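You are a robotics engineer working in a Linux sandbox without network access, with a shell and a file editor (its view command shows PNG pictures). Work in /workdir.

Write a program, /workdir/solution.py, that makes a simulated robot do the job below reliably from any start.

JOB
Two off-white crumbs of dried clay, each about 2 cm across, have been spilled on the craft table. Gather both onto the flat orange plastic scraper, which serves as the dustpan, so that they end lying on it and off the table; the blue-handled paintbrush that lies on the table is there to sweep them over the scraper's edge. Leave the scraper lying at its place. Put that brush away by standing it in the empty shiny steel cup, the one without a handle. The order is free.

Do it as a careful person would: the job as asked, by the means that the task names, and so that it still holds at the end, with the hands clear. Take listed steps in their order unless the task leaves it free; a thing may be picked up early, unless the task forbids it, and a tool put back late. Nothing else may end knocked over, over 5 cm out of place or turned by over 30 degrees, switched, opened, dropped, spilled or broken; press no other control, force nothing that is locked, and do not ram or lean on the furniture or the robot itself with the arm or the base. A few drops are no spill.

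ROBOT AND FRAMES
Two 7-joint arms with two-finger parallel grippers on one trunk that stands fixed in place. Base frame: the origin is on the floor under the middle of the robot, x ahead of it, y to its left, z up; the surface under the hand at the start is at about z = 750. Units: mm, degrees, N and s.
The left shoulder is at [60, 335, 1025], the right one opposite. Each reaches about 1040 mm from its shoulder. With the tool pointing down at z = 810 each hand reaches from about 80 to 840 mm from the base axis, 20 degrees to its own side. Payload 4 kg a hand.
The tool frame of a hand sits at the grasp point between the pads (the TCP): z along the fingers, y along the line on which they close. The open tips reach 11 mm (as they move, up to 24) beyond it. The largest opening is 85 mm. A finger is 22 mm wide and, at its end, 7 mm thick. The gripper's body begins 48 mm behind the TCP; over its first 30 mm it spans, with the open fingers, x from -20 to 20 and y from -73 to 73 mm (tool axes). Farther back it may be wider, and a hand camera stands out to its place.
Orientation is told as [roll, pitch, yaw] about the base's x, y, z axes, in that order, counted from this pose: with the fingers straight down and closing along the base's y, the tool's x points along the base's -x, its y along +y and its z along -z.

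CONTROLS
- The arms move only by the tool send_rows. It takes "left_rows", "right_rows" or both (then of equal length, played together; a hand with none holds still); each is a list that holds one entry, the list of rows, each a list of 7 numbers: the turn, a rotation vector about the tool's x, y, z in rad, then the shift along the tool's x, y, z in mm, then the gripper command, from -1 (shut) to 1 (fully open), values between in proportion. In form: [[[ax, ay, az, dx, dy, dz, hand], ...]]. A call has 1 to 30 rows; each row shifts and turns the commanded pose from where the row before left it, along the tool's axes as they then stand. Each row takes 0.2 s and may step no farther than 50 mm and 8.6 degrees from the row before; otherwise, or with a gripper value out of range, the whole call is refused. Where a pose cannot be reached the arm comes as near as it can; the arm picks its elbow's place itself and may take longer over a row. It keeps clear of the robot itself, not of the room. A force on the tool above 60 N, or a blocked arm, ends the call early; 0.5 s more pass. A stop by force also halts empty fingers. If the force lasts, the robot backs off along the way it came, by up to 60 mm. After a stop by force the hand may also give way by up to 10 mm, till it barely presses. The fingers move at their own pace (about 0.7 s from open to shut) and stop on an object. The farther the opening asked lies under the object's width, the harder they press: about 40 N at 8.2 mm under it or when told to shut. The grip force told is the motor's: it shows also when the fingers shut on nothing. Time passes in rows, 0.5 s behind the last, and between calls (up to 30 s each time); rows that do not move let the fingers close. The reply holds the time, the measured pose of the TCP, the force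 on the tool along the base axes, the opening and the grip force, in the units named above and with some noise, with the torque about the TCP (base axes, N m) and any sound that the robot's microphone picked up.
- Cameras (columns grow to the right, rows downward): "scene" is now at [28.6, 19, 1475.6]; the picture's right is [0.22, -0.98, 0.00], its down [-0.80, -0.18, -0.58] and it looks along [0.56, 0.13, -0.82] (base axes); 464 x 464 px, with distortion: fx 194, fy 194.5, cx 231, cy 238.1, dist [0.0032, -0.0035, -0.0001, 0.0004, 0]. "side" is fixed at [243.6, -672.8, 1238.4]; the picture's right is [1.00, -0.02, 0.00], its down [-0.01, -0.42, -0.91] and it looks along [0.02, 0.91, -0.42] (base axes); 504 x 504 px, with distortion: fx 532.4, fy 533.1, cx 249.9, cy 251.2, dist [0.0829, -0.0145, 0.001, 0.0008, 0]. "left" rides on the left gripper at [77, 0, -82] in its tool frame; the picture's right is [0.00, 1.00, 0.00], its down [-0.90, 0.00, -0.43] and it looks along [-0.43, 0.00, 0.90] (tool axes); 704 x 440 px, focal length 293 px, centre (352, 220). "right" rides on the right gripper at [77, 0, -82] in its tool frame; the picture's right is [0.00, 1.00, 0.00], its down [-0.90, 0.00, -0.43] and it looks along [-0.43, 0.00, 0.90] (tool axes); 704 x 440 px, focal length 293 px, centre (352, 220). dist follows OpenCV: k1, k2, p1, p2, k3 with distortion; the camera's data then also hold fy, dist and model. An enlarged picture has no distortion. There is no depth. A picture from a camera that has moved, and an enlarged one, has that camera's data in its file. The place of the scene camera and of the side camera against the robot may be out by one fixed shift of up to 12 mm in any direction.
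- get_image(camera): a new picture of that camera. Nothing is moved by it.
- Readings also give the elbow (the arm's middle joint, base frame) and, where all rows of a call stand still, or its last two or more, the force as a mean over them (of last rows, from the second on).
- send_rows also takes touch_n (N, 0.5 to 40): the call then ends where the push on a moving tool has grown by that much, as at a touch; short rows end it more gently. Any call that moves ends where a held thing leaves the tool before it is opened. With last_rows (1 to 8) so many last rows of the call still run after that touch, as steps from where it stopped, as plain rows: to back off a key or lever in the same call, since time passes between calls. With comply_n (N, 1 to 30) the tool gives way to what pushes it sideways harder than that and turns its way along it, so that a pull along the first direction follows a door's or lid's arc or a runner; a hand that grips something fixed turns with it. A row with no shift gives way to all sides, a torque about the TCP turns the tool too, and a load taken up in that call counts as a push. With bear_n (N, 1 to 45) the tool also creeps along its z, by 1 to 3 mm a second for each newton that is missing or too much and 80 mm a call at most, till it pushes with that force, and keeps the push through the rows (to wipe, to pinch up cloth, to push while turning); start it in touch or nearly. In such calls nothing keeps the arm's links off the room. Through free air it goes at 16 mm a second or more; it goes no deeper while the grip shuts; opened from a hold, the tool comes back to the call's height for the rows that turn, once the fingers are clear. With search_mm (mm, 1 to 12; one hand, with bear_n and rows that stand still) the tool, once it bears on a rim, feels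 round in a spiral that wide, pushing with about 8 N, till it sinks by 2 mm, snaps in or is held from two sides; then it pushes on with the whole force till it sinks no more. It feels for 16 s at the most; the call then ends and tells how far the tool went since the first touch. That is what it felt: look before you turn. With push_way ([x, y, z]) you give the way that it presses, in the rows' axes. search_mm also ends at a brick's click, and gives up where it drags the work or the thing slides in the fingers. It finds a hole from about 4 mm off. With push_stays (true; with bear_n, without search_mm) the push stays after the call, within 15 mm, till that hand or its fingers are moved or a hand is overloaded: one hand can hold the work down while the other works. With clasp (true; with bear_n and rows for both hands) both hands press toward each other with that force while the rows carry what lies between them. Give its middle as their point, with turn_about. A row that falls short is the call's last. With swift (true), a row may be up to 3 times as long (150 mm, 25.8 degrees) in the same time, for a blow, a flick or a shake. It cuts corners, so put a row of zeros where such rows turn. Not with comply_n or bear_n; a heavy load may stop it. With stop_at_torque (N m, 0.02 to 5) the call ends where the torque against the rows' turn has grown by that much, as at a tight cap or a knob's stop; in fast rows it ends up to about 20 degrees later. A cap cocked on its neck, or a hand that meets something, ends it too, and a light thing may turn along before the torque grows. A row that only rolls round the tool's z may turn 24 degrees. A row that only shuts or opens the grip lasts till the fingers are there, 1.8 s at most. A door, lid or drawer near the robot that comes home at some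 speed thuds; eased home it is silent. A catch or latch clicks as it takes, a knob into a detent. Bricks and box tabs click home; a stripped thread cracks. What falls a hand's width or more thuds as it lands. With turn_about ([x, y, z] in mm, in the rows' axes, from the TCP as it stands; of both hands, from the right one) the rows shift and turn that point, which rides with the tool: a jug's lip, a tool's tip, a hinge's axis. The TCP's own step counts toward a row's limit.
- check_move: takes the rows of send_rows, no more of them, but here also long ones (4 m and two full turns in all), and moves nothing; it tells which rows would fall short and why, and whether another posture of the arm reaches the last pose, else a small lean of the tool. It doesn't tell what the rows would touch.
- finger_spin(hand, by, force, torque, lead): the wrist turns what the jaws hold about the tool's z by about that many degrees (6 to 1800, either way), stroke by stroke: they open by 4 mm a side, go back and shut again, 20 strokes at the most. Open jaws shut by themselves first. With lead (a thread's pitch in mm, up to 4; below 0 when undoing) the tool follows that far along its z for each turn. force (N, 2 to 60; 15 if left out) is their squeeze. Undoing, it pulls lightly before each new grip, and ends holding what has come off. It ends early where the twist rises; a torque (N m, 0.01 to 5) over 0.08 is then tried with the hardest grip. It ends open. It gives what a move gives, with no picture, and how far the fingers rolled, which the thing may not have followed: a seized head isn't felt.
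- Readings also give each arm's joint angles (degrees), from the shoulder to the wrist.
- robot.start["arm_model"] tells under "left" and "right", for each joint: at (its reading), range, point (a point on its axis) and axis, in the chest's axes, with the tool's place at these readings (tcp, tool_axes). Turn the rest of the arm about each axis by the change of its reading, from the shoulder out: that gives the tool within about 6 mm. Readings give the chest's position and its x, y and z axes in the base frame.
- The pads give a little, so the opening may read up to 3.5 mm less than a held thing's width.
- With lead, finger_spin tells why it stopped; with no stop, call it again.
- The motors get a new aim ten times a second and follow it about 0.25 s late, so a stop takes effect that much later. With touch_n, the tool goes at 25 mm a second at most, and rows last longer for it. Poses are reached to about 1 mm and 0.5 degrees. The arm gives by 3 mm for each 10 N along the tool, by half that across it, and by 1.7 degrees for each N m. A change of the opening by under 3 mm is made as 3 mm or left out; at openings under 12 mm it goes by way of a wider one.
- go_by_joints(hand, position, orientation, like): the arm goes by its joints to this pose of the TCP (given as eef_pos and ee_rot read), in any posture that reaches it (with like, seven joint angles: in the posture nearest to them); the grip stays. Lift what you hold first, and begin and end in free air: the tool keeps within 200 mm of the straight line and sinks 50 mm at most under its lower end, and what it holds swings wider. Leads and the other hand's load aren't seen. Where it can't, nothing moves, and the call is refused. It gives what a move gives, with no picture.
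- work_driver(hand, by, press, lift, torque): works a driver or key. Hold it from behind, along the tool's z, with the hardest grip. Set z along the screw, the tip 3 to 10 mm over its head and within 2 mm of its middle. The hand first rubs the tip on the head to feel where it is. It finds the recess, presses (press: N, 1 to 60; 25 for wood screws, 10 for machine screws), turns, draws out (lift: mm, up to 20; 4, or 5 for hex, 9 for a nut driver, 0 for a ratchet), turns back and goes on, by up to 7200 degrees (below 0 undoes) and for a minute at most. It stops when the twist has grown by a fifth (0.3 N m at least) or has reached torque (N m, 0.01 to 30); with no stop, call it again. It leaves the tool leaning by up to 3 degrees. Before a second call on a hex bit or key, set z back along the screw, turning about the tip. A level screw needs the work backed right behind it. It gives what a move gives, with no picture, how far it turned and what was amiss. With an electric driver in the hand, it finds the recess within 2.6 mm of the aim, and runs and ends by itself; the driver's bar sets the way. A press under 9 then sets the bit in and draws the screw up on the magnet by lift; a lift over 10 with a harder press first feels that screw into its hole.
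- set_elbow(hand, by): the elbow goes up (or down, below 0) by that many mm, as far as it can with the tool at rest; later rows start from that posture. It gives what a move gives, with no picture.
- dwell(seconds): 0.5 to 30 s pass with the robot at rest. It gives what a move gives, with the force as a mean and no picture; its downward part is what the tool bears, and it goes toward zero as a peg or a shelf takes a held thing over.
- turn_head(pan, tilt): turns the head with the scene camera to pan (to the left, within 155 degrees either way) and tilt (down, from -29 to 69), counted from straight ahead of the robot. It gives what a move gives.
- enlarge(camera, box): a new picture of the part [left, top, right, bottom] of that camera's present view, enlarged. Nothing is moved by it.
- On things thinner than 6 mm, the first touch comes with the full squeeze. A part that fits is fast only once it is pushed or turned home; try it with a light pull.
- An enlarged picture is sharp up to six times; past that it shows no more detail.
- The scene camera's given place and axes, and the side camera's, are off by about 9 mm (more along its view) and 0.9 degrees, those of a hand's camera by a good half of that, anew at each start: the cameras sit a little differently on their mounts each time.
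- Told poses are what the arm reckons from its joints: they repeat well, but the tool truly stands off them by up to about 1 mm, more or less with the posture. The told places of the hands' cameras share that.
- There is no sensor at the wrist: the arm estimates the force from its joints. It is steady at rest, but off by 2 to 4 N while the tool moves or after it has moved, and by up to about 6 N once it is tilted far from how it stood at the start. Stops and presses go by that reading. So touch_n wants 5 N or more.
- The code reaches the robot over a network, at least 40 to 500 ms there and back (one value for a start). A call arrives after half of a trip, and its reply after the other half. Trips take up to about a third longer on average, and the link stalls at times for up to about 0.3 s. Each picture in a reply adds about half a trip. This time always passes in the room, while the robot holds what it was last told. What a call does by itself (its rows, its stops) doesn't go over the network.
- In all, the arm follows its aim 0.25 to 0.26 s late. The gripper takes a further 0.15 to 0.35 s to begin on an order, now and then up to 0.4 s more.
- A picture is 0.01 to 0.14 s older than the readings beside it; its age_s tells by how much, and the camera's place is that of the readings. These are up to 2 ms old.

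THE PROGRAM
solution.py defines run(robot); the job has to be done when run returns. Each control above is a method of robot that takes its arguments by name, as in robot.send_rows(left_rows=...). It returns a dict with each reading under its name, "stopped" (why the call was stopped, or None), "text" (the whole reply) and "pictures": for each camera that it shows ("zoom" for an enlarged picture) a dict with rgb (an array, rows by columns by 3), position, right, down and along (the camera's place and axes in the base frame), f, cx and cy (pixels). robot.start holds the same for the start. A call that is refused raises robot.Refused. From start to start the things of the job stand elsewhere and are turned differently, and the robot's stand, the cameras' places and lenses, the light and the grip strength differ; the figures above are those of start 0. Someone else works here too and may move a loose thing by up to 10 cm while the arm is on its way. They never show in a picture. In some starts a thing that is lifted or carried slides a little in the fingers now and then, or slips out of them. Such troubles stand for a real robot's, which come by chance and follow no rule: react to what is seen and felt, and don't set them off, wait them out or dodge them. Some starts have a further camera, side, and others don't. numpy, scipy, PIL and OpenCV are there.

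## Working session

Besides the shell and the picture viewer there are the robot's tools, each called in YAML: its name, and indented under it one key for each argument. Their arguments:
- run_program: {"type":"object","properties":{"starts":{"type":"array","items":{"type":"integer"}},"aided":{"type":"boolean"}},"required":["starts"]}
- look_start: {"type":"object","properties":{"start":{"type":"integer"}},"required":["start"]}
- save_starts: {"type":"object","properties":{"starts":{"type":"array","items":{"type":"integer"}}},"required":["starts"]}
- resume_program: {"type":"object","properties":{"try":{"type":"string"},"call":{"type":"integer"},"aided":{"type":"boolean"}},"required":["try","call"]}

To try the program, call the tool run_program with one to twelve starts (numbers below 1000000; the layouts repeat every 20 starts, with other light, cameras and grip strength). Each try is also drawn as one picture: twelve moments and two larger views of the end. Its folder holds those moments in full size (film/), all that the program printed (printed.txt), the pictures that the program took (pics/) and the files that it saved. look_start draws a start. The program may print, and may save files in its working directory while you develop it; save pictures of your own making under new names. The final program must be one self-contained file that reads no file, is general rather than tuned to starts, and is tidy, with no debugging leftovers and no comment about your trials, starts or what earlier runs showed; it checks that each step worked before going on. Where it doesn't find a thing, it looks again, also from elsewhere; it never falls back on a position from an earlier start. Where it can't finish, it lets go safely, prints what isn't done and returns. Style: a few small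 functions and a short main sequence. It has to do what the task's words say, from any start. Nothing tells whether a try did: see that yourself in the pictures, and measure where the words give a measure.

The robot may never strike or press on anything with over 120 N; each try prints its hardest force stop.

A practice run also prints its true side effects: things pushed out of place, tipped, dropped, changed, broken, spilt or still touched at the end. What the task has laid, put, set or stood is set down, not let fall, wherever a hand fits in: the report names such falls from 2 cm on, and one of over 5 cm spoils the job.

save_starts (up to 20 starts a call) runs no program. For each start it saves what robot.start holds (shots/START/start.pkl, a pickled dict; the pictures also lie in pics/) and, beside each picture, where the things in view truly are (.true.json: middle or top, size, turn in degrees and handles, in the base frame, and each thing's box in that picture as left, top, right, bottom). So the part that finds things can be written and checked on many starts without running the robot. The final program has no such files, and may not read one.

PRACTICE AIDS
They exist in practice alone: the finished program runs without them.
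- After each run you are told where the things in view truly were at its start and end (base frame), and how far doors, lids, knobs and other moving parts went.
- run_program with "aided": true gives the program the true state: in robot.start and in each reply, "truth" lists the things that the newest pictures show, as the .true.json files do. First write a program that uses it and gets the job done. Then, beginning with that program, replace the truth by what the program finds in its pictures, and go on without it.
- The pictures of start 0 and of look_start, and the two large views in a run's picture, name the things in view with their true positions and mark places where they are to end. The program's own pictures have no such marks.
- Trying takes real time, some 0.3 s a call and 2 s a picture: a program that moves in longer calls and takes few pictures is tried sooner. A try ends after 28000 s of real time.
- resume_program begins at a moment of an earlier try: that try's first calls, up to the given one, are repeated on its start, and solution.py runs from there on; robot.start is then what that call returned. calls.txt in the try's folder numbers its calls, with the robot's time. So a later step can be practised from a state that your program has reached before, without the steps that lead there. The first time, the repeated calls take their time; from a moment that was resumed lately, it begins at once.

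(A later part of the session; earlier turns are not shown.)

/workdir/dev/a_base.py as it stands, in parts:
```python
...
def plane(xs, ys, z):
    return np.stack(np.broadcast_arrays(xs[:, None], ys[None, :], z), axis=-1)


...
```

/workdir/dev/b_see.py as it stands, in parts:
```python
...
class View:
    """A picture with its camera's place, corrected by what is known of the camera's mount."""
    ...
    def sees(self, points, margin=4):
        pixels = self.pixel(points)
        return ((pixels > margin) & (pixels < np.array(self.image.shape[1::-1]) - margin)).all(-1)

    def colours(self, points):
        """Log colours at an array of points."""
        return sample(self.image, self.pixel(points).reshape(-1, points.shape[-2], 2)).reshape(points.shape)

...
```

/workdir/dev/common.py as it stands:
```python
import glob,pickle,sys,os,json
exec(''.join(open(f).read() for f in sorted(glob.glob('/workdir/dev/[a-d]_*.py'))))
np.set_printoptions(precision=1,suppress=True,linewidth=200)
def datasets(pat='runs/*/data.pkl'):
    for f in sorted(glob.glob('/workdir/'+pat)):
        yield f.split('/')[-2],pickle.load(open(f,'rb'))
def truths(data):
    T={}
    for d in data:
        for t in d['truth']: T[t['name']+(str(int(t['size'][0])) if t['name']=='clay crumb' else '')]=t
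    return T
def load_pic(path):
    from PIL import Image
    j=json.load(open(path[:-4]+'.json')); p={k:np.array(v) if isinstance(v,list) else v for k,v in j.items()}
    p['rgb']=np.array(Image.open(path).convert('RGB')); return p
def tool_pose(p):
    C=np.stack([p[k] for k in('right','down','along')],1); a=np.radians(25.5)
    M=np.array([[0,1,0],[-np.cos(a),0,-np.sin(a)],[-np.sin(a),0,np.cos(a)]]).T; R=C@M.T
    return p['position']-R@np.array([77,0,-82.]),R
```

```bash
cd /workdir; cat dev/b_see.py; cat dev/z_debug.py; cat dev/rig.py
```

```text
# ---------------------------------------------------------------- seeing

def sample(image, pixels):
    """An image's values at a table of pixels."""
    parts = np.array_split(pixels.astype(np.float32), 1 + len(pixels) // 30000)
    return np.concatenate([cv2.remap(image, part, None, cv2.INTER_LINEAR, borderMode=cv2.BORDER_REPLICATE)
                           for part in parts])


class View:
    """A picture with its camera's place, corrected by what is known of the camera's mount."""

    def __init__(self, picture, mount):
        self.image = np.log(picture["rgb"].astype(np.float32) + 10)
        self.axes = np.stack([picture[k] for k in ("right", "down", "along")], axis=1)
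        self.position = picture["position"] + self.axes @ mount[:3]
        self.axes = self.axes @ turn(UP, mount[3])
        self.focal = picture["f"]
        self.centre = np.array([picture["cx"], picture["cy"]]) - 0.5

    def pixel(self, points):
        local = (points - self.position) @ self.axes
        return self.centre + self.focal * local[..., :2] / np.maximum(local[..., 2:], 1.0)

    def point(self, pixels, z):
        slope = (np.asarray(pixels, float) - self.centre) / self.focal
        ray = slope @ self.axes[:, :2].T + self.axes[:, 2]
        return self.position + ray * (z - self.position[2]) / ray[..., 2:]

    def sees(self, points, margin=4):
        pixels = self.pixel(points)
        return ((pixels > margin) & (pixels < np.array(self.image.shape[1::-1]) - margin)).all(-1)

    def colours(self, points):
        """Log colours at an array of points."""
        return sample(self.image, self.pixel(points).reshape(-1, points.shape[-2], 2)).reshape(points.shape)

    def from_above(self, z, cell=1.0):
        """A grid of points at one height round the picture's middle, and its colours."""
        middle, half = self.point(self.centre, z), 0.95 * (self.position[2] - z)
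        grid = plane(*(np.arange(v - half, v + half, cell) for v in middle[:2]), z)
        return grid, cv2.GaussianBlur(self.colours(grid), (0, 0), 0.8)


def peaks(grid, strength, least, size):
    """(strength, middle) of the strongest places in a map."""
    found = []
    while strength.max() > least and len(found) < 6:
        peak = np.unravel_index(strength.argmax(), strength.shape)
        distance = gap(grid, grid[peak])
        near = distance < size / 2.5
        weight = np.maximum(strength[near] - 0.8 * strength[peak], 0)
        found.append((float(strength[peak]), weight @ grid[near] / weight.sum()))
        strength[distance < size] = 0
    return found


RADII, SPOKES = np.arange(0.5, 14, dtype=np.float32), way(np.arange(0, 360, 11.25))[:, :2]


def circles(view, points, radii):
    """Pixels of circles round each point, square to the line of sight."""
    rays = points - view.position
    first = np.cross(rays, view.axes[:, 0])
    middles = view.pixel(points)[:, None]
    spans = np.stack([view.pixel(points + axis / np.linalg.norm(axis, axis=1, keepdims=True))
                      for axis in (first, np.cross(rays, first))], axis=1) - middles
    return np.float32(np.multiply.outer(radii, SPOKES).reshape(-1, 2)) @ np.float32(spans) + np.float32(middles)


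def roundness(shades):
    """How much of a crisp round outline shows in shades on circles, from 0 to 1."""
    outward = np.abs(shades[:, 7:] - shades[:, 5:-2]) / 2
    onward = np.abs(np.roll(shades, 1, 2) - np.roll(shades, -1, 2)) * len(SPOKES) / (4 * np.pi * RADII[:, None])
    edge = np.maximum(outward - 2 * onward[:, 6:-1], 0)
    edge = np.max([edge[:, :-2], edge[:, 1:-1], edge[:, 2:]], axis=0)
    return (edge / (edge + 0.01)).mean(axis=2).max(axis=1)


def dome_likeness(shades):
    """How well shades on circles fall off like those of a dome, against what is left over."""
    radii = RADII[:shades.shape[1], None] * np.ones(len(SPOKES))
    weights = np.sqrt(radii / radii.sum()).ravel()
    shapes = np.stack([radii ** 0, radii * SPOKES[:, 0], radii * SPOKES[:, 1], -radii ** 2.5])
    basis = np.linalg.qr((shapes.reshape(4, -1) * weights).T)[0]
    values = shades.reshape(len(shades), -1) * weights
    parts = values @ basis
    rest = (values ** 2).sum(axis=1) - (parts ** 2).sum(axis=1)
    return parts[:, 3] * np.sign(basis[0, 3]) / np.sqrt(np.abs(rest) + 0.012 ** 2)


def see_crumbs(view, allowed, least):
    """Crumbs are pale, round and domed, with the light table or the scraper round them."""
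    distance = view.position[2] - TABLE
    middle, steps = view.point(view.centre, TABLE), np.arange(-230, 230, max(distance / 160, 1.4))
    grid = plane(middle[0] + steps, middle[1] + steps, TABLE + 7)
    chosen = view.sees(grid, 12) & allowed(grid)
    if not chosen.any():
        return []
    inside, outside = (sample(view.image, circles(view, grid[chosen], radius)) for radius in (2.5, 14.0))
    red, _, blue = inside.mean(axis=1).T
    light = np.minimum(red, np.percentile(outside[..., 0], 30, axis=1)) - np.percentile(view.image[..., 0], 80)
    shade = cv2.GaussianBlur(view.image[..., 1:].mean(axis=2), (0, 0), max(0.45 * view.focal / distance, 0.5))
    shades = sample(shade, circles(view, grid[chosen], RADII)).reshape(-1, len(RADII), len(SPOKES))
    dome = np.max([dome_likeness(shades[:, :size]) for size in (7, 8, 10)], axis=0)
    strength = np.zeros(chosen.shape)
    strength[chosen] = (roundness(shades) + np.clip(dome, 0, 3) / 10) * ((light > -0.8) & (red - blue < 0.5))
    return peaks(grid, strength, least, 15)


def see_cups(view):
    """The steel cup is dark just inside its rim, nearly all the way round."""
    cell = 1.5
    grid, colours = view.from_above(CUP_TOP, cell)
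    outside, inside = (np.stack([np.roll(colours[..., 0], np.rint(spoke * radius / cell).astype(int), (0, 1))
                                 for spoke in SPOKES[::2]])
                       for radius in (CUP_RADIUS + 3.5, CUP_RADIUS - 4.5))
    darker = cv2.GaussianBlur(np.sort(outside - inside, axis=0)[:8].mean(axis=0), (0, 0), 1.0)
    return peaks(grid, darker * view.sees(grid, 30), 0.05, CUP_RADIUS)


def see_brushes(view):
    """A lying brush: (strength, pose at the handle's end, heading toward the bristles)."""
    grid, colours = view.from_above(TABLE + BRUSH_RADIUS)
    blueness = colours[..., 2] - colours[..., 0]
    blue = (blueness - cv2.blur(blueness, (41, 41)) > 0.3) & (blueness > 0) & view.sees(grid)
    _, labels, stats, _ = cv2.connectedComponentsWithStats(
        cv2.dilate(blue.astype(np.uint8), np.ones((5, 5))))
    found = []
    for label in 1 + np.flatnonzero(stats[1:, cv2.CC_STAT_AREA] > 600):
        patch = (labels == label) & blue
        points = grid[patch & (blueness > 0.35 * np.percentile(blueness[patch], 75))]
        if len(points) < 300:
            continue
        line = Pose(points.mean(axis=0), bearing(np.linalg.eigh(np.cov(points[:, :2].T))[1][:, 1]))
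        along, across = line.local(points)
        if abs(np.ptp(along) - (BRUSH_LENGTH - HEAD_LENGTH)) > 16 or across.std() > 3.5:
            continue
        ends = [Pose(line.at(along.max()), line.heading), Pose(line.at(along.min()), line.heading + 180)]
        heads = [streak(view, end) for end in ends]
        end = ends[int(np.argmax(heads))]
        found.append((abs(heads[0] - heads[1]), Pose(end.at(HEAD_LENGTH - BRUSH_LENGTH), end.heading)))
    return found


def streak(view, line):
    """How much a line of the brush head's length stands out from the table beside it."""
    left, middle, right = view.colours(np.stack(
        [line.at(np.arange(4, HEAD_LENGTH - 3), side, BRUSH_RADIUS) for side in (8, 0, -8)]))
    return float(np.minimum(np.abs(middle - left), np.abs(middle - right)).max(axis=1).mean())


def see_scrapers(view):
    """The scraper: (strength, pose at the middle of its edge, heading toward the handle)."""
    cell = 2.0
    grid, colours = view.from_above(TABLE + 2, cell)
    disc = cv2.getStructuringElement(cv2.MORPH_ELLIPSE, (17, 17))
    orange = cv2.morphologyEx(colours[..., 0] - colours[..., 1], cv2.MORPH_TOPHAT, disc)
    orange = np.clip(orange / 0.1, 0, 1) * view.sees(grid)
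    patch = plane(*[np.arange(-30, 31) * cell] * 2, TABLE)
    guesses = []
    for heading in range(0, 360, 8):
        margin = scraper_margin(Pose(-48 * way(heading), heading), patch)
        inside, around = margin > 0, (margin < -2) & (margin > -10)
        match = cv2.filter2D(orange, -1, inside / inside.sum() - around / around.sum())
        peak = np.unravel_index(match.argmax(), match.shape)
        guesses.append((match[peak], Pose(grid[peak] - 48 * way(heading), heading)))
    strength, guess = max(guesses, key=lambda entry: entry[0])
    return [fit_scraper(view, guess)] if strength > 0.4 else []


def fit_scraper(view, guess):
    """Lays the scraper's outline on the picture's edges: (share of it that shows, pose)."""
    depths, across = np.arange(4.0, 96, 3), np.arange(-21.0, 22, 2)
    widths = np.interp(depths, *SCRAPER.T)
    outline = np.concatenate([depths + 1j * widths, depths - 1j * widths, 2 + 1j * across]) - 40
    normals = np.concatenate([1j + 0 * depths, -1j + 0 * depths, -1 + 0 * across])
    pairs = np.stack([outline - 1.3 * normals, outline + 1.3 * normals])
    best = np.array([*guess.at(40)[:2], guess.heading])
    offsets = np.mgrid[-4:5, -4:5, -4:5].reshape(3, -1).T
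    for step in (1.5, 0.35):
        trials = best + step * offsets
        spots = (pairs * np.exp(1j * np.radians(trials[:, 2, None, None]))
                 + (trials[:, 0] + 1j * trials[:, 1])[:, None, None])
        colours = view.colours(np.stack([spots.real, spots.imag, TABLE + 2 + 0 * spots.real], -1))
        contrast = (colours[:, 0] - colours[:, 1]) @ np.float32([1.0, -0.7, -0.3])
        scores = (contrast / (np.abs(contrast) + 0.15)).mean(axis=1)
        best = trials[scores.argmax()]
    shown = float(np.mean(contrast[scores.argmax()] > 0.03))
    return shown, Pose(Pose(best, best[2]).at(-40), best[2])


def steepest_drop(profile):
    drop = np.maximum(-np.diff(profile), 0) ** 2 + 1e-9
    near = np.flatnonzero(np.abs(np.arange(len(drop)) - drop.argmax()) <= 3)
    return 0.5 + np.average(near, weights=drop[near])


def camera_mount(pictures, position, axes):
    """The hand camera's shift and roll, from where the open fingertips stand in its pictures."""
    light = np.max([p["rgb"].mean(axis=2) for p in pictures], axis=0)
    middle, seen = light.shape[1] // 2, []
    for side in (-1, 1):
        half = light[200:, middle + 30 * side::side]
        top = steepest_drop(half[:135, :160].min(axis=1))
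        inner = steepest_drop(half[int(top) + 8:int(top) + 38, :160].min(axis=0))
        seen += [middle + side * (30 + inner), 200 + top]
    corners = position + np.concatenate([FINGER_CORNERS * (1, -1, 1), FINGER_CORNERS]) @ axes.T

    def misfit(mount):
        return View(pictures[-1], mount).pixel(corners)[[0, 1, 2, 3], [0, 1, 0, 1]] - seen

    mount = least_squares(misfit, np.zeros(4)).x
    return mount if np.abs(mount).max() < 25 and abs(mount[3]) < 3 else np.zeros(4)


def strongest(sightings):
    return max(sightings, key=lambda sighting: sighting[0])[1] if sightings else None


def pooled(sightings, radius):
    """Joins sightings of the same thing; gives (summed strength, middle), the strongest first."""
    things = []
    while sightings:
        groups = [[s for s in sightings if gap(s[1], point) < radius] for _, point in sightings]
        group = max(groups, key=lambda members: sum(s[0] for s in members))
        strengths = [s[0] for s in group]
        things.append((sum(strengths), np.average([s[1] for s in group], axis=0, weights=strengths)))
        sightings = [s for s in sightings if not any(s is member for member in group)]
    return things


def behind_cup(view, cup, points):
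    """Whether the cup covers points on the table in this view."""
    rim = view.point(view.pixel(at_height(cup, CUP_TOP)), TABLE)
    swell = (view.position[2] - TABLE) / (view.position[2] - CUP_TOP)
    return (gap(points, rim) < swell * CUP_RADIUS + 4) | (off_line(points, cup, rim) < CUP_RADIUS + 4)


class Table:
    """The clear part of the table: from its front edge to the other things that stand on it."""
    CELL = 2.0
    XS, YS = np.arange(140.0, 720, CELL), np.arange(-640.0, 640, CELL)

    def __init__(self, views, cup, brush, scraper):
        grid = plane(self.XS, self.YS, TABLE)
        known = ((off_line(grid, brush.point, brush.at(BRUSH_LENGTH)) < 16)
                 | (scraper_margin(scraper, grid) > -10) | (gap(grid, cup) < CUP_RADIUS + 14))
        nearest = np.argmin([np.abs(self.YS - view.position[1]) for view in views], axis=0)
        edges = np.zeros(known.shape, bool)
        for index, view in enumerate(views):
            colours = cv2.blur(view.colours(grid), (3, 1))
            step = np.abs(np.roll(colours, 1, 0) - np.roll(colours, -1, 0)).max(axis=2)
            hidden = cv2.dilate(behind_cup(view, cup, grid).astype(np.uint8), np.ones((7, 7))) > 0
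            edges |= (step > 0.12) & (nearest == index) & view.sees(grid) & ~known & ~hidden
        middle = views[0].position[0]
        share = edges[:, np.abs(self.YS) < 450].mean(axis=1) * (self.XS < middle)
        self.front = float(self.XS[np.flatnonzero(share > 0.6 * share.max())[-1]] - 2)
        far = np.where(edges & (grid[..., 0] > middle), grid[..., 0], self.XS[-1]).min(axis=0)
        clear = grid[..., 0] < grey_closing(far, 17) + 2
        clear[:, [0, -1]] = False
        self.distances = cv2.distanceTransform(clear.astype(np.uint8), cv2.DIST_L2, 5) * self.CELL

    def room(self, points):
        """Distance from points to the other things on the table."""
        cells = np.rint((points[..., :2] - (self.XS[0], self.YS[0])) / self.CELL).astype(int)
        cells = np.clip(cells, 0, np.array(self.distances.shape) - 1)
        return self.distances[cells[..., 0], cells[..., 1]]


def handle_start(view, position, axes):
    """How far behind its tip's due place the blue of a held brush begins; nan if it does not show."""
    back = np.arange(15.0, GRIP.reach - 8, 0.25)
    crest = position + (GRIP.point(back) - (BRUSH_RADIUS - 1) * UP) @ axes.T
    red, _, blue = view.colours(crest + np.multiply.outer([-1.5, 0, 1.5], axes[:, 1])[:, None]).mean(axis=0).T
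    handle = np.clip((blue - red) / max(np.percentile(blue - red, 85), 0.3), 0, 0.8) - 0.4
    start = np.cumsum(handle).argmin()
    return back[start] if 8 < start < len(back) - 12 else np.nan


def brush_in_cup(view, cup):
    """Whether the blue handle shows in the cup's mouth, seen from above."""
    grid, colours = view.from_above(CUP_TOP)
    blue = (colours[..., 2] - colours[..., 0] > 0.3) & (gap(grid, cup) < CUP_RADIUS + 10)
    return blue.sum() > 40


# ======== development logging only
import pickle as _pickle
np.set_printoptions(precision=1, suppress=True, linewidth=200)
_LOG = open('log.txt', 'w'); _S = {'t': 0, 'truth': {}, 'n': 0, 'looks': [], 'job': None, 'ctx': [], 'elbow': 0}
def _log(*a):
    print('%3.0f #%d' % (_S['t'], _S['n']), *a, file=_LOG, flush=True)
class _Spy:
    def __init__(s, r): s.r = r; s.start = r.start; s.Refused = r.Refused
    def __getattr__(s, k):
        def f(**kw):
            t0 = _S['t']
            try: o = getattr(s.r, k)(**kw)
            except s.r.Refused as e:
                _log('   REFUSED', k, str(e)[:150]); raise
            _S['n'] += 1
            if k == 'go_by_joints':
                J = np.array(o[kw['hand'] + '_joint angles'])
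                if np.abs(J - kw['like']).max() > 28 or _S.get('verbose'): _log('   GBJ %.1fs' % (o['time_s'] - t0), J.round(), np.round(kw['like']))
            _S['t'] = o.get('time_s', _S['t'])
            for t in o.get('truth') or []:
                nm = t['name']
                if nm == 'clay crumb': nm += '%d' % t['size'][0]
                if nm in ('clay crumb20', 'clay crumb17', 'blue paintbrush', 'orange plastic scraper', 'steel tool cup'): _S['truth'][nm] = dict(t, n=_S['n'])
            if k == 'check_move' and 'fall short' in o['text']: _log('   CHK', o['text'][:170].replace('\n', ' ').replace('would fall short', '').replace('(1 is at the shoulder)', ''))
            if o.get('stopped') and ('touch_n' not in kw or 'left the' in o['stopped']): _log('   STOP', o['stopped'][:90])
            if 'heard' in o.get('text', ''): _log('   SOUND', [l for l in o['text'].split('\n') if 'heard' in l])
            return o
        return f
def _state(job):
    sc = job.scene; T = _S['truth']
    if sc is None: return ''
    out = ' '.join('(%.0f,%.0f)' % sc.scraper.local(c) for c in sc.crumbs) + (' m%.1f' % job.mark if job.mark else '')
    if 'orange plastic scraper' in T:
        s = T['orange plastic scraper']; P = Pose(np.array(s['centre']) - 48.5 * way(s['yaw']), s['yaw'])
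        out += ' | T ' + ' '.join('(%.0f,%.0f%s)' % (*P.local(np.array(T[k]['centre'])), ' t%d' % T[k]['tilt'] if T[k]['tilt'] > 3 else '') for k in ('clay crumb20', 'clay crumb17') if k in T)
        out += ' S%.0f,%.0f,%.0f' % (*s['centre'][:2], s['yaw'])
    return out
def _fmt(a):
    if isinstance(a, Arm): return a.name[0]
    if isinstance(a, Grip): return 'G%.0f/%.0f' % (a.reach, a.angle)
    if isinstance(a, Stroke): return '%s %d,%d>%d,%d s%d r%d' % (a.arm.name[0], *a.crumb[:2], *a.goal[:2], a.side, a.roll)
    if isinstance(a, Entry): return 'c%d %s' % (a.cost, _fmt(a.stroke))
    return str(a)
def _wrap(name):
    f = getattr(Job, name)
    def g(self, *a):
        _S['job'] = self; _S['ctx'].append(name)
        try: r = f(self, *a)
        except Trouble as e:
            _log(name, *map(_fmt, a), '!!', str(e)[:90]); raise
        finally: _S['ctx'].pop()
        if name in ('pick_up', 'lay_down', 'stand_brush'): _log(name, *map(_fmt, a), r if r is not None else '', 'm%.1f' % self.mark if self.mark else '')
        elif name not in ('find_cup', 'put_away', 'clear_hands'): _log(name, *map(_fmt, a), r if r is not None else '', _state(self))
        return r
    setattr(Job, name, g)
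for _n in ('survey', 'pick_up', 'lay_down', 'sweep', 'find_cup', 'stand_brush', 'sweep_over_edge', 'crumbs_are_aboard', 'put_away', 'clear_hands'): _wrap(_n)
_td = Arm.touch_down
def _td2(self, p, a):
    r = _td(self, p, a)
    if abs(r) > 2.2: _log('   touch', self.name, '%.1f' % r, self.reading('force'), str(self.reply['stopped'])[:20])
    return r
Arm.touch_down = _td2
_pic = Arm.picture
def _pic2(self):
    p = _pic(self); j = _S['job']; sc = j and j.scene
    e = self.body(*self.measured(), HAND_BALLS)[-4, :3] - self.reading('elbow'); _S['elbow'] = max(_S['elbow'], np.linalg.norm(e))
    _S['looks'].append(dict(hand=self.name, at=np.array(p['position']), along=np.array(p['along']), mount=self.mount, pose=self.measured(), n=_S['n'], ctx=list(_S['ctx']), elbow=e,
        truth={k: dict(v) for k, v in _S['truth'].items()}, held=bool(j and j.holder is self), mark=j and j.mark, joints=self.reading('joint angles'),
        crumbs=sc and [c.copy() for c in sc.crumbs], scraper=sc and (sc.scraper.point, sc.scraper.heading), cup=sc and sc.cup, front=sc and sc.table.front))
    return p
Arm.picture = _pic2
_run = run
def run(robot):
    try: _run(_Spy(robot))
    except Exception:
        import traceback; _log(traceback.format_exc()); raise
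    finally: _pickle.dump(_S['looks'], open('looks.pkl', 'wb'))
    _log('end; elbow off %.0f' % _S['elbow'])
_VARIANTS = {'A': [(0, -2), (1.5, -2), (13.5, 4.5), (26.5, 4.5)],
             'B': [(0, -2), (4, -2), (11, 6.5), (20, 9.5), (27, 9.5)],
             'C': [(0, -3), (4, -3), (15, 3), (27, 4.5)]}
_roe = Job.roll_over_edge
def _roe2(self, stroke, index):
    global RISE
    _S['entries'] = _S.get('entries', int(abs(self.robot.start['left_eef_pos'][1]))) + 1
    name = ''
    if _VARIANTS:
        name = sorted(_VARIANTS)[_S['entries'] % len(_VARIANTS)]; RISE = [p for p in _VARIANTS[name]]
        if RISE[0][1] == RISE[1][1]: RISE = RISE[1:]
    before = _state(self)
    try: _roe(self, stroke, index)
    finally: _log('   ENTRY', name, stroke.arm.name[0], 's%d r%d' % (stroke.side, stroke.roll), 'i%d' % index, before.split('|')[-1], '->', _state(self).split('|')[-1])
Job.roll_over_edge = _roe2

def run(robot):
    global CONTACT, SLOPE
    robot = _Spy(robot)
    job = Job(robot); job.survey()
    sc = job.scene; L, R = min([job.arms, job.arms[::-1]], key=lambda p: sc.plan_entry(*p, []).cost); T = _S['truth']
    seed = int(abs(robot.start['left_eef_pos'][1]) * 10); rng = np.random.default_rng(seed)
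    res = open('res.txt', 'w'); names = ['clay crumb20', 'clay crumb17']
    def sync():
        s = T['orange plastic scraper']; sc.scraper = Pose(np.array(s['centre']) - 48.5 * way(s['yaw']), s['yaw'])
        sc.crumbs = [at_height(np.array(T[n]['centre']), 757.0) for n in names]
    job.make_ready = lambda arm, *p: job.park(arm.partner)
    def find_brush(arm, grip):
        p, a = grip.lying(sc.brush.at(175), sc.brush.heading); job.travel(arm, p + 50 * UP, a); arm.picture()
        b = T['blue paintbrush']; return grip.lying(np.array(b['centre']) + 86 * way(b['yaw']), b['yaw'])
    job.find_brush = find_brush
    def slope():
        b = T['blue paintbrush']; p, A = L.measured(); f, t = b['foot_top_z']
        return np.sign((t + f) / 2 - (p + A @ GRIP.pinch)[2]) * np.degrees(np.arcsin(np.clip((t - f - 6) / 175, -1, 1)))
    def carry(k, goal, drop):
        A = attitude(0.0, 0.0); sync(); c = sc.crumbs[k]
        R.jaws(40); job.travel(R, at_height(c, 830.0), A); R.picture(); sync(); c = sc.crumbs[k]
        z = 750 + 24.3 + (T[names[k]]['foot_top_z'][0] > 750.5) * 1.5
        R.follow([(at_height(c, 800.0), A), (at_height(c, z), A)], 15.0); R.jaws(13 - 2 * k)
        B = turn(way(rng.uniform(0, 360)), 40.0) @ A if drop else turn(UP, rng.uniform(-45, 45)) @ A
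        R.follow([(at_height(c, 820.0), A), (at_height(goal, 820.0), B)], 40.0)
        R.follow([(at_height(goal, 800.0 if drop else 774.8), B)], 20.0); R.jaws(40)
        R.follow([(at_height(goal, 840.0), B), (at_height(goal, 850.0), A)], 40.0); R.picture(); sync()
    home = [np.array([max(sc.table.front + 130, 380.0), float(np.clip(sc.scraper.point[1] + 170, -200, 100)) + 45 * k, 757.0]) for k in (0, 1)]
    order = [(v, k) for v in VARIANTS for k in (0, 1)]; order = [order[i] for i in rng.permutation(len(order))]
    for name, k in order[:COUNT]:
        V = dict(BASE, **VARIANTS[name])
        try:
            CONTACT, SLOPE = 18.0, 8.0
            job.mark = None
            for _ in range(3):
                if job.has_brush(L): break
            job.park(L); sync()
            for j in (1 - k, k):
                if gap(sc.crumbs[j], sc.scraper.at(10)) < 70 and (j != k or T[names[j]]['tilt'] > 12): carry(j, home[j], T[names[j]]['tilt'] > 12)
            for _ in range(2):
                if T[names[k]]['tilt'] > 12: carry(k, home[k], True)
            CONTACT, SLOPE = V['contact'], V['slope']
            entry = sc.plan_entry(L, R, []); side, roll = entry.stroke.side, entry.stroke.roll
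            carry(k, sc.scraper.at(-21, side * V['off']), False); job.park(R)
            d0, s0 = sc.scraper.local(sc.crumbs[k]); before = sc.scraper; t0 = T[names[k]]['tilt']
            head = sc.scraper.heading; line = Pose(sc.scraper.at(0, s0), head)
            def pose(d, h): return GRIP.pose(line.at(d, 0, h), CONTACT, head + (90 - V['toe']) * side, SLOPE, roll)
            first, axes = pose(d0 - 20, V['rise'][0][1])
            job.travel(L, hovering(first + 3 * UP, axes), axes)
            R.jaws(0); job.travel(R, entry.position + 25 * UP, entry.axes); R.touch_down(entry.position, entry.axes); R.press_down(18)
            L.follow([(first, axes)], 12.0)
            pts = [pose(-21.5 + on, h)[0] for on, h in V['rise']]
            L.follow([(p, axes) for p in pts], V['step']); force = np.linalg.norm(L.reading('force'))
            back = pts[-1] - 5 * way(head)
            L.follow([(back, axes), (hovering(back, axes), axes), (hovering(first + 3 * UP, axes), axes)], 15.0); L.picture(); sync()
            piv = slope(); R.lift(25); job.park(R); L.picture(); sync()
            d, s = sc.scraper.local(sc.crumbs[k]); c = T[names[k]]
            print(name, k, L.name[0], 'r%d' % (roll * side), 't0=%d' % t0, 'from %.0f %.0f' % (d0, s0 * side), 'land %.0f %.0f' % (d, s * side), 'foot %d t %d' % (c['foot_top_z'][0] - 750, c['tilt']),
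                  'slope %.0f' % piv, 'F %.0f' % force, 'S %.0f %.0f' % (gap(before.point, sc.scraper.point), wrap(sc.scraper.heading - before.heading)), file=res, flush=True)
        except Exception as e:
            print(name, k, 'ERR', repr(e)[:100], file=res, flush=True)
            try:
                job.recover(); job.survey(); sc = job.scene
            except Exception: break
```

```bash
cd /workdir; tail -25 runs/022_start12/log.txt | cut -c1-200; cat dev/lk.py
```

```text
112 #39 survey  (-516,-109) (-224,-184) | T (-516,-112) (-224,-186) S324,-356,-122
142 #51 pick_up r G87/0  
154 #58 lay_down l  
188 #71 pick_up l G63/0  m41.8
262 #109 lay_down l  
278 #120 pick_up l G63/0  m40.8
369 #169 lay_down l  
384 #180 pick_up l G63/0  m41.2
513 #229 survey  (-221,-42) (-14,84) m41.2 | T (-31,106 t124) (-219,-45) S321,-353,-121
539 #237 lay_down l  
555 #248 pick_up l G63/0  m39.0
560 #251    SOUND ['heard: thud']
663 #309 lay_down l  
678 #320 pick_up l G63/0  m40.8
697 #329    STOP stopped in row 4 (right hand): the held thing left the tool; the commanded pose is now the
800 #369 survey !! a crumb is not to be seen
exec(open('/workdir/dev/common.py').read())
def looks(run):
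    """looks of a run, each with its picture path"""
    L=pickle.load(open(f'/workdir/runs/{run}/looks.pkl','rb'))
    js=[(f,json.load(open(f))) for f in sorted(glob.glob(f'/workdir/runs/{run}/pics/*.json'), key=lambda f:int(os.path.basename(f).split('_')[0])) if 'true' not in f]
    js=[(f,j) for f,j in js if f.endswith('_left.json') or f.endswith('_right.json')]
    k=0
    for l in L:
        l['path']=None
        for i in range(k,len(js)):
            f,j=js[i]
            if f.endswith(l['hand']+'.json') and np.abs(np.array(j['position'])-l['at']).max()<0.11:
                l['path']=f[:-5]+'.png'; k=i+1; break
    return L
def view_of(l,L=None):
    m=l['mount']
    if m is None: m=next((x['mount'] for x in L if x['hand']==l['hand'] and x['mount'] is not None),np.zeros(4))
    return View(load_pic(l['path']),m)
if __name__=='__main__' and len(sys.argv)>1 and sys.argv[0].endswith('lk.py'):
    for l in looks(sys.argv[1])[int(sys.argv[2]):int(sys.argv[3])]:
        print(l['n'],l['path'] and os.path.basename(l['path']),'/'.join(l['ctx']),l['pose'][0],'J',l['joints'].round(),'E',l['elbow'].round())
```

```bash
cd /workdir; ls runs/022_start12 runs/022_start12/film; tail -12 runs/022_start12/calls.txt | cut -c1-200; ls runs | tr '\n' ' '
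```

```text
runs/022_start12:
calls.txt
film
film.png
log.txt
pics
printed.txt
res.txt
solution.py

runs/022_start12/film:
00_0s.png
01_33s.png
02_69s.png
03_100s.png
04_141s.png
05_187s.png
06_252s.png
07_317s.png
08_392s.png
09_497s.png
10_654s.png
11_800s.png
358 781.2 s go_by_joints
359 781.6 s get_image
360 784.2 s go_by_joints
361 784.6 s get_image
362 788.1 s go_by_joints
363 788.5 s get_image
364 792.8 s go_by_joints
365 793.1 s get_image
366 795.7 s go_by_joints
367 796.0 s get_image
368 799.6 s go_by_joints
369 799.9 s get_image
002_start0 003_start0 004_start0 005_start0 006_start0 007_start0 008_start0 009_start16 010_start1 010_start10 010_start16 010_start2 010_start5 010_start9 011_start20 011_start23 011_start24 011_start26 011_start27 011_start28 011_start31 011_start32 011_start33 011_start34 011_start35 011_start37 012_start46 012_start48 012_start49 012_start50 012_start52 012_start53 012_start55 012_start56 012_start58 012_start59 013_start0 014_start0 015_start0 016_start0 017_start0 018_start0 019_start0 020_start1 020_start12 020_start15 020_start6 021_start1 021_start12 021_start15 021_start6 022_start0 022_start12 022_start13 022_start18 022_start19 022_start9 
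```

View /workdir/runs/022_start12/film.png

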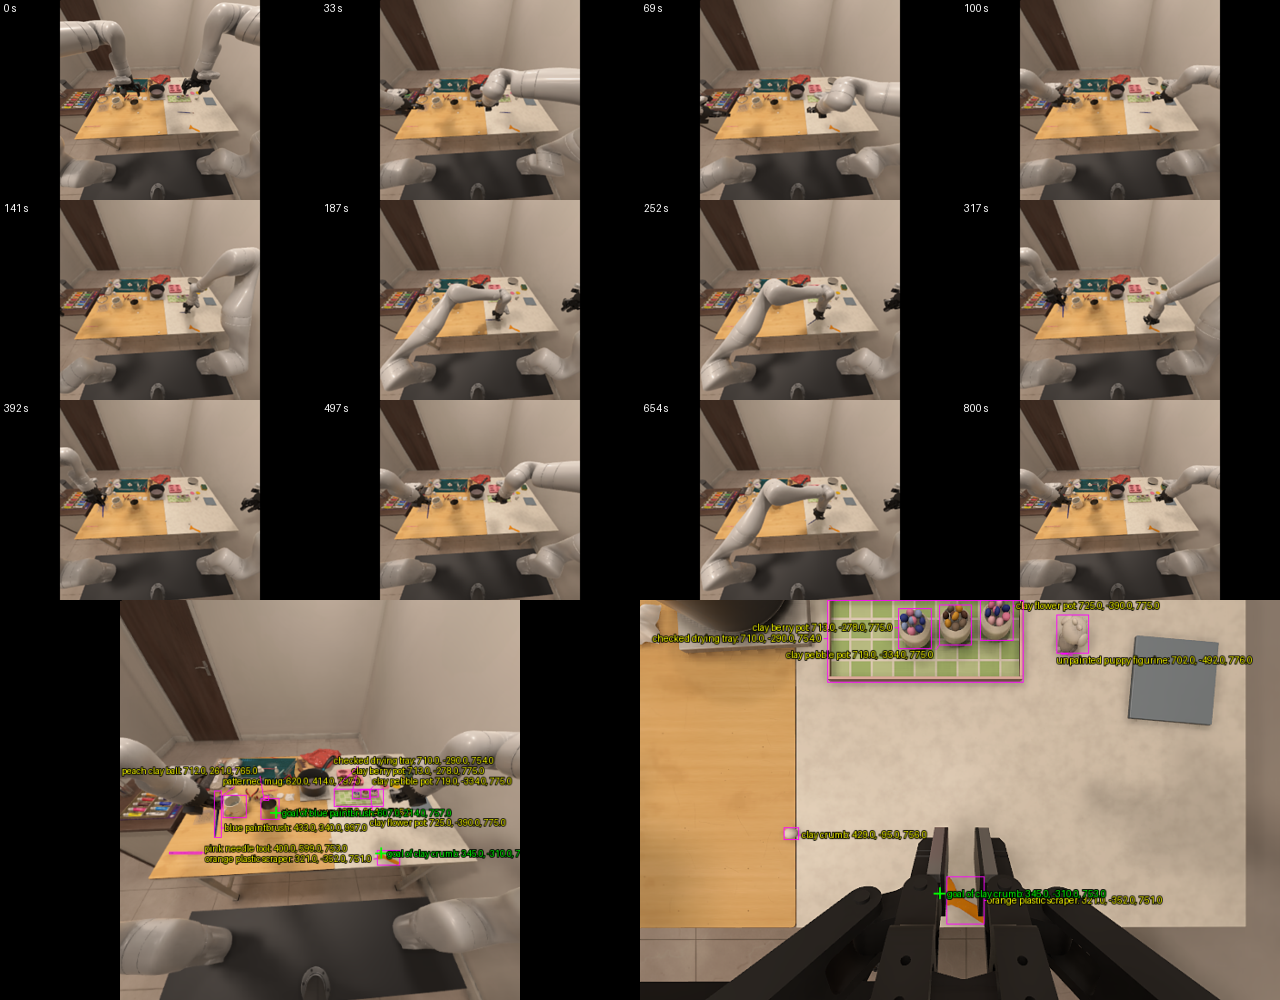

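```bash
cd /workdir; python - <<'E'
import json,glob,os
prev=None
for f in sorted(glob.glob('runs/022_start12/pics/*.true.json'),key=lambda f:int(os.path.basename(f).split('_')[0])):
    j=json.load(open(f)); L=j if isinstance(j,list) else j.get('things') or j.get('truth')
    for t in L:
        if 'puppy' in t['name']:
            k=(round(t['centre'][0]),round(t['centre'][1]),round(t['yaw']))
            if k!=prev: print(os.path.basename(f),t['centre'],t['size'],t['yaw'],t.get('tilt'))
            prev=k
E
ls runs/022_start12/pics | head -5; cat runs/022_start12/printed.txt | head -20 | cut -c1-300
```

```text
000_left.json
000_left.png
000_right.json
000_right.png
000_scene.json
```

```bash
cd /workdir; grep -h -A12 puppy shots/12/pics/*scene.true.json | tr -d ' \n' | cut -c1-400; echo; python - <<'E'
import json,glob,os
for s in ['12']:
  for f in glob.glob(f'shots/{s}/pics/*.true.json'):
    j=json.load(open(f)); L=j if isinstance(j,list) else j.get('things') or j.get('truth')
    for t in L:
        if 'puppy' in t['name']: print(f,t['name'],t['centre'],t['size'],t['yaw'])
E
ls runs/022_start12/pics | wc -l;  ls runs/022_start12/pics | grep -c true; ls runs/022_start12/pics | grep right.png | tr '\n' ' '; cat dev/mont.py
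```

```text
180
0
000_right.png 013_right.png 015_right.png 018_right.png 031_right.png 033_right.png 036_right.png 041_right.png 043_right.png 046_right.png 059_right.png 068_right.png 099_right.png 107_right.png 154_right.png 162_right.png 166_right.png 174_right.png 220_right.png 228_right.png 230_right.png 232_right.png 242_right.png 244_right.png 246_right.png 256_right.png 259_right.png 261_right.png 294_right.png 302_right.png 307_right.png 314_right.png 318_right.png 325_right.png 370_right.png 377_right.png 379_right.png 381_right.png 397_right.png 399_right.png 401_right.png 411_right.png 413_right.png 415_right.png import sys,cv2,numpy as np
out=sys.argv[1]; cols=int(sys.argv[2]); sc=float(sys.argv[3])
ims=[]
for f in sys.argv[4:]:
    im=cv2.imread(f)
    if im is None: continue
    im=cv2.resize(im,None,fx=sc,fy=sc,interpolation=cv2.INTER_AREA if sc<1 else cv2.INTER_CUBIC)
    cv2.putText(im,f[-34:],(3,12),0,0.4,(0,255,255),1)
    ims.append(im)
h=max(i.shape[0] for i in ims); w=max(i.shape[1] for i in ims)
rows=(len(ims)+cols-1)//cols
M=np.zeros((rows*h,cols*w,3),np.uint8)
for k,i in enumerate(ims):
    M[k//cols*h:k//cols*h+i.shape[0],k%cols*w:k%cols*w+i.shape[1]]=i
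cv2.imwrite(out,M)
```

```bash
cd /workdir; P=runs/022_start12/pics; python dev/mont.py dev/m1.png 3 0.6 $P/018_right.png $P/046_right.png $P/232_right.png $P/246_right.png $P/261_right.png $P/381_right.png $P/401_right.png $P/415_right.png $P/000_right.png
```

```text
(no output)
```

View /workdir/dev/m1.png

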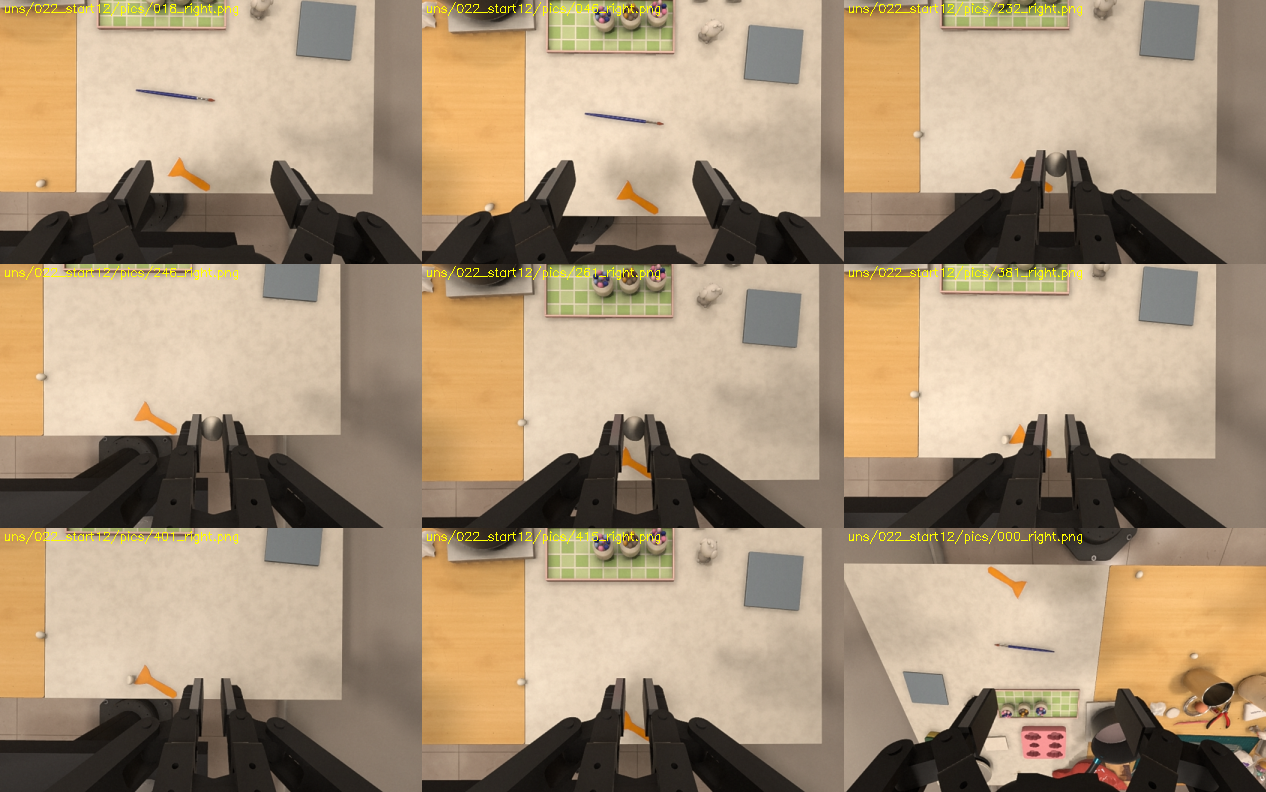

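```bash
cd /workdir; cat dev/common.py | head -30; cat > dev/pup.py <<'E'
exec(open('/workdir/dev/common.py').read())
out=[]
for run in sys.argv[3:]:
    T={int(l.split()[0]):float(l.split()[1]) for l in open(f'runs/{run}/calls.txt') if l.split()[0].isdigit()}
    row=[]
    for f in sorted(glob.glob(f'runs/{run}/pics/*_right.png')+glob.glob(f'runs/{run}/pics/*_left.png'),key=lambda f:int(os.path.basename(f).split('_')[0])):
        v=View(load_pic(f),np.zeros(4)); p=np.array([float(sys.argv[1]),float(sys.argv[2]),776.])
        if v.sees(p,25) and v.position[2]>950:
            g=plane(p[0]-np.arange(-45,45,0.8),p[1]-np.arange(-45,45,0.8),776.)
            im=np.clip(np.exp(v.colours(g))-10,0,255).astype(np.uint8)[...,::-1].copy()
            j=json.load(open(f[:-4]+'.json'))
            cv2.putText(im,os.path.basename(f)[:5]+' '+str(j.get('time_s','')),(2,10),0,0.35,(0,0,255),1); row.append(im)
    row=[row[int(i)] for i in np.linspace(0,len(row)-1,min(11,len(row)))] if row else []
    out.append(np.hstack(row+[np.zeros((113,113,3),np.uint8)]*(11-len(row))))
cv2.imwrite('dev/m1.png',np.vstack(out))
E
python dev/pup.py 702 -492 022_start12 021_start12 020_start12 011_start32 012_start52; tail -1 runs/021_start12/calls.txt; cat runs/022_start12/pics/415_right.json
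```

```text
import glob,pickle,sys,os,json
exec(''.join(open(f).read() for f in sorted(glob.glob('/workdir/dev/[a-d]_*.py'))))
np.set_printoptions(precision=1,suppress=True,linewidth=200)
def datasets(pat='runs/*/data.pkl'):
    for f in sorted(glob.glob('/workdir/'+pat)):
        yield f.split('/')[-2],pickle.load(open(f,'rb'))
def truths(data):
    T={}
    for d in data:
        for t in d['truth']: T[t['name']+(str(int(t['size'][0])) if t['name']=='clay crumb' else '')]=t
    return T
def load_pic(path):
    from PIL import Image
    j=json.load(open(path[:-4]+'.json')); p={k:np.array(v) if isinstance(v,list) else v for k,v in j.items()}
    p['rgb']=np.array(Image.open(path).convert('RGB')); return p
def tool_pose(p):
    C=np.stack([p[k] for k in('right','down','along')],1); a=np.radians(25.5)
    M=np.array([[0,1,0],[-np.cos(a),0,-np.sin(a)],[-np.sin(a),0,np.cos(a)]]).T; R=C@M.T
    return p['position']-R@np.array([77,0,-82.]),R
402 741.9 s go_by_joints
{"position": [480.1, -341.0, 1132.4], "right": [-0.0032, -1.0, -0.0032], "down": [-1.0, 0.0032, 0.0079], "along": [-0.0079, 0.0032, -1.0], "f": 293.4, "cx": 352.0, "cy": 220.0, "age_s": 0.042}
```

View /workdir/dev/m1.png

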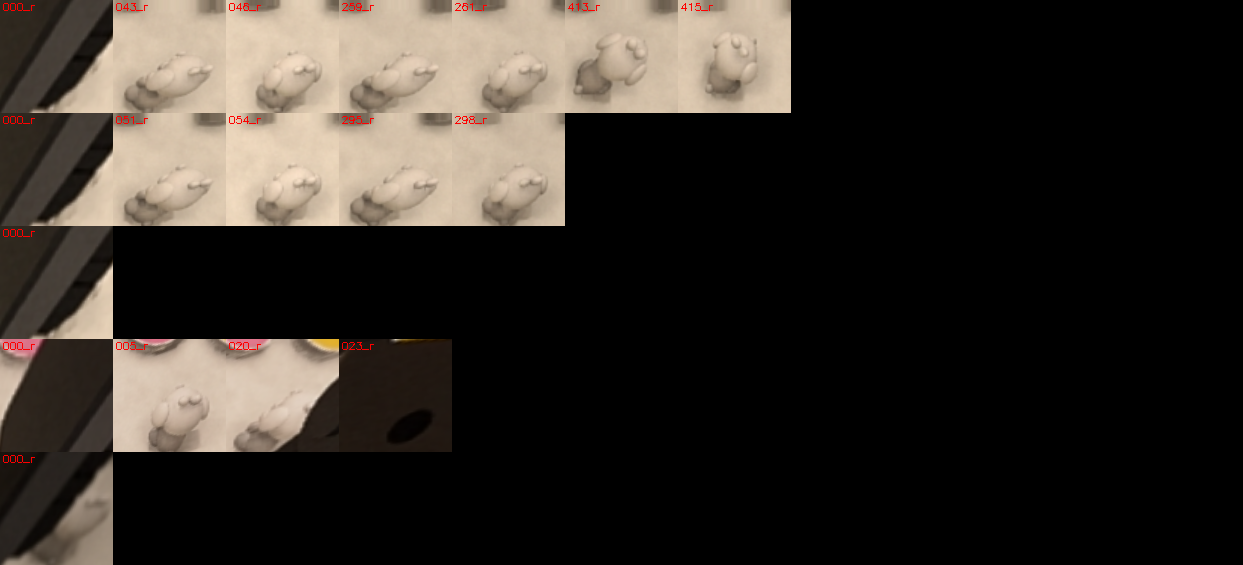

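```bash
cd /workdir; for n in 294 302 307 314 318 325 370; do echo $n $(cut -c1-40 runs/022_start12/pics/${n}_right.json); done; P=runs/022_start12/pics; python dev/mont.py dev/m1.png 3 0.5 $P/294_right.png $P/302_right.png $P/307_right.png
```

```text
294 {"position": [418.0, -639.2, 913.3], "ri
302 {"position": [495.1, -145.3, 932.1], "ri
307 {"position": [564.8, -168.1, 912.3], "ri
314 {"position": [494.8, -143.8, 932.6], "ri
318 {"position": [478.2, -128.3, 912.5], "ri
325 {"position": [430.2, -292.0, 933.3], "ri
370 {"position": [413.6, -315.0, 912.2], "ri
```

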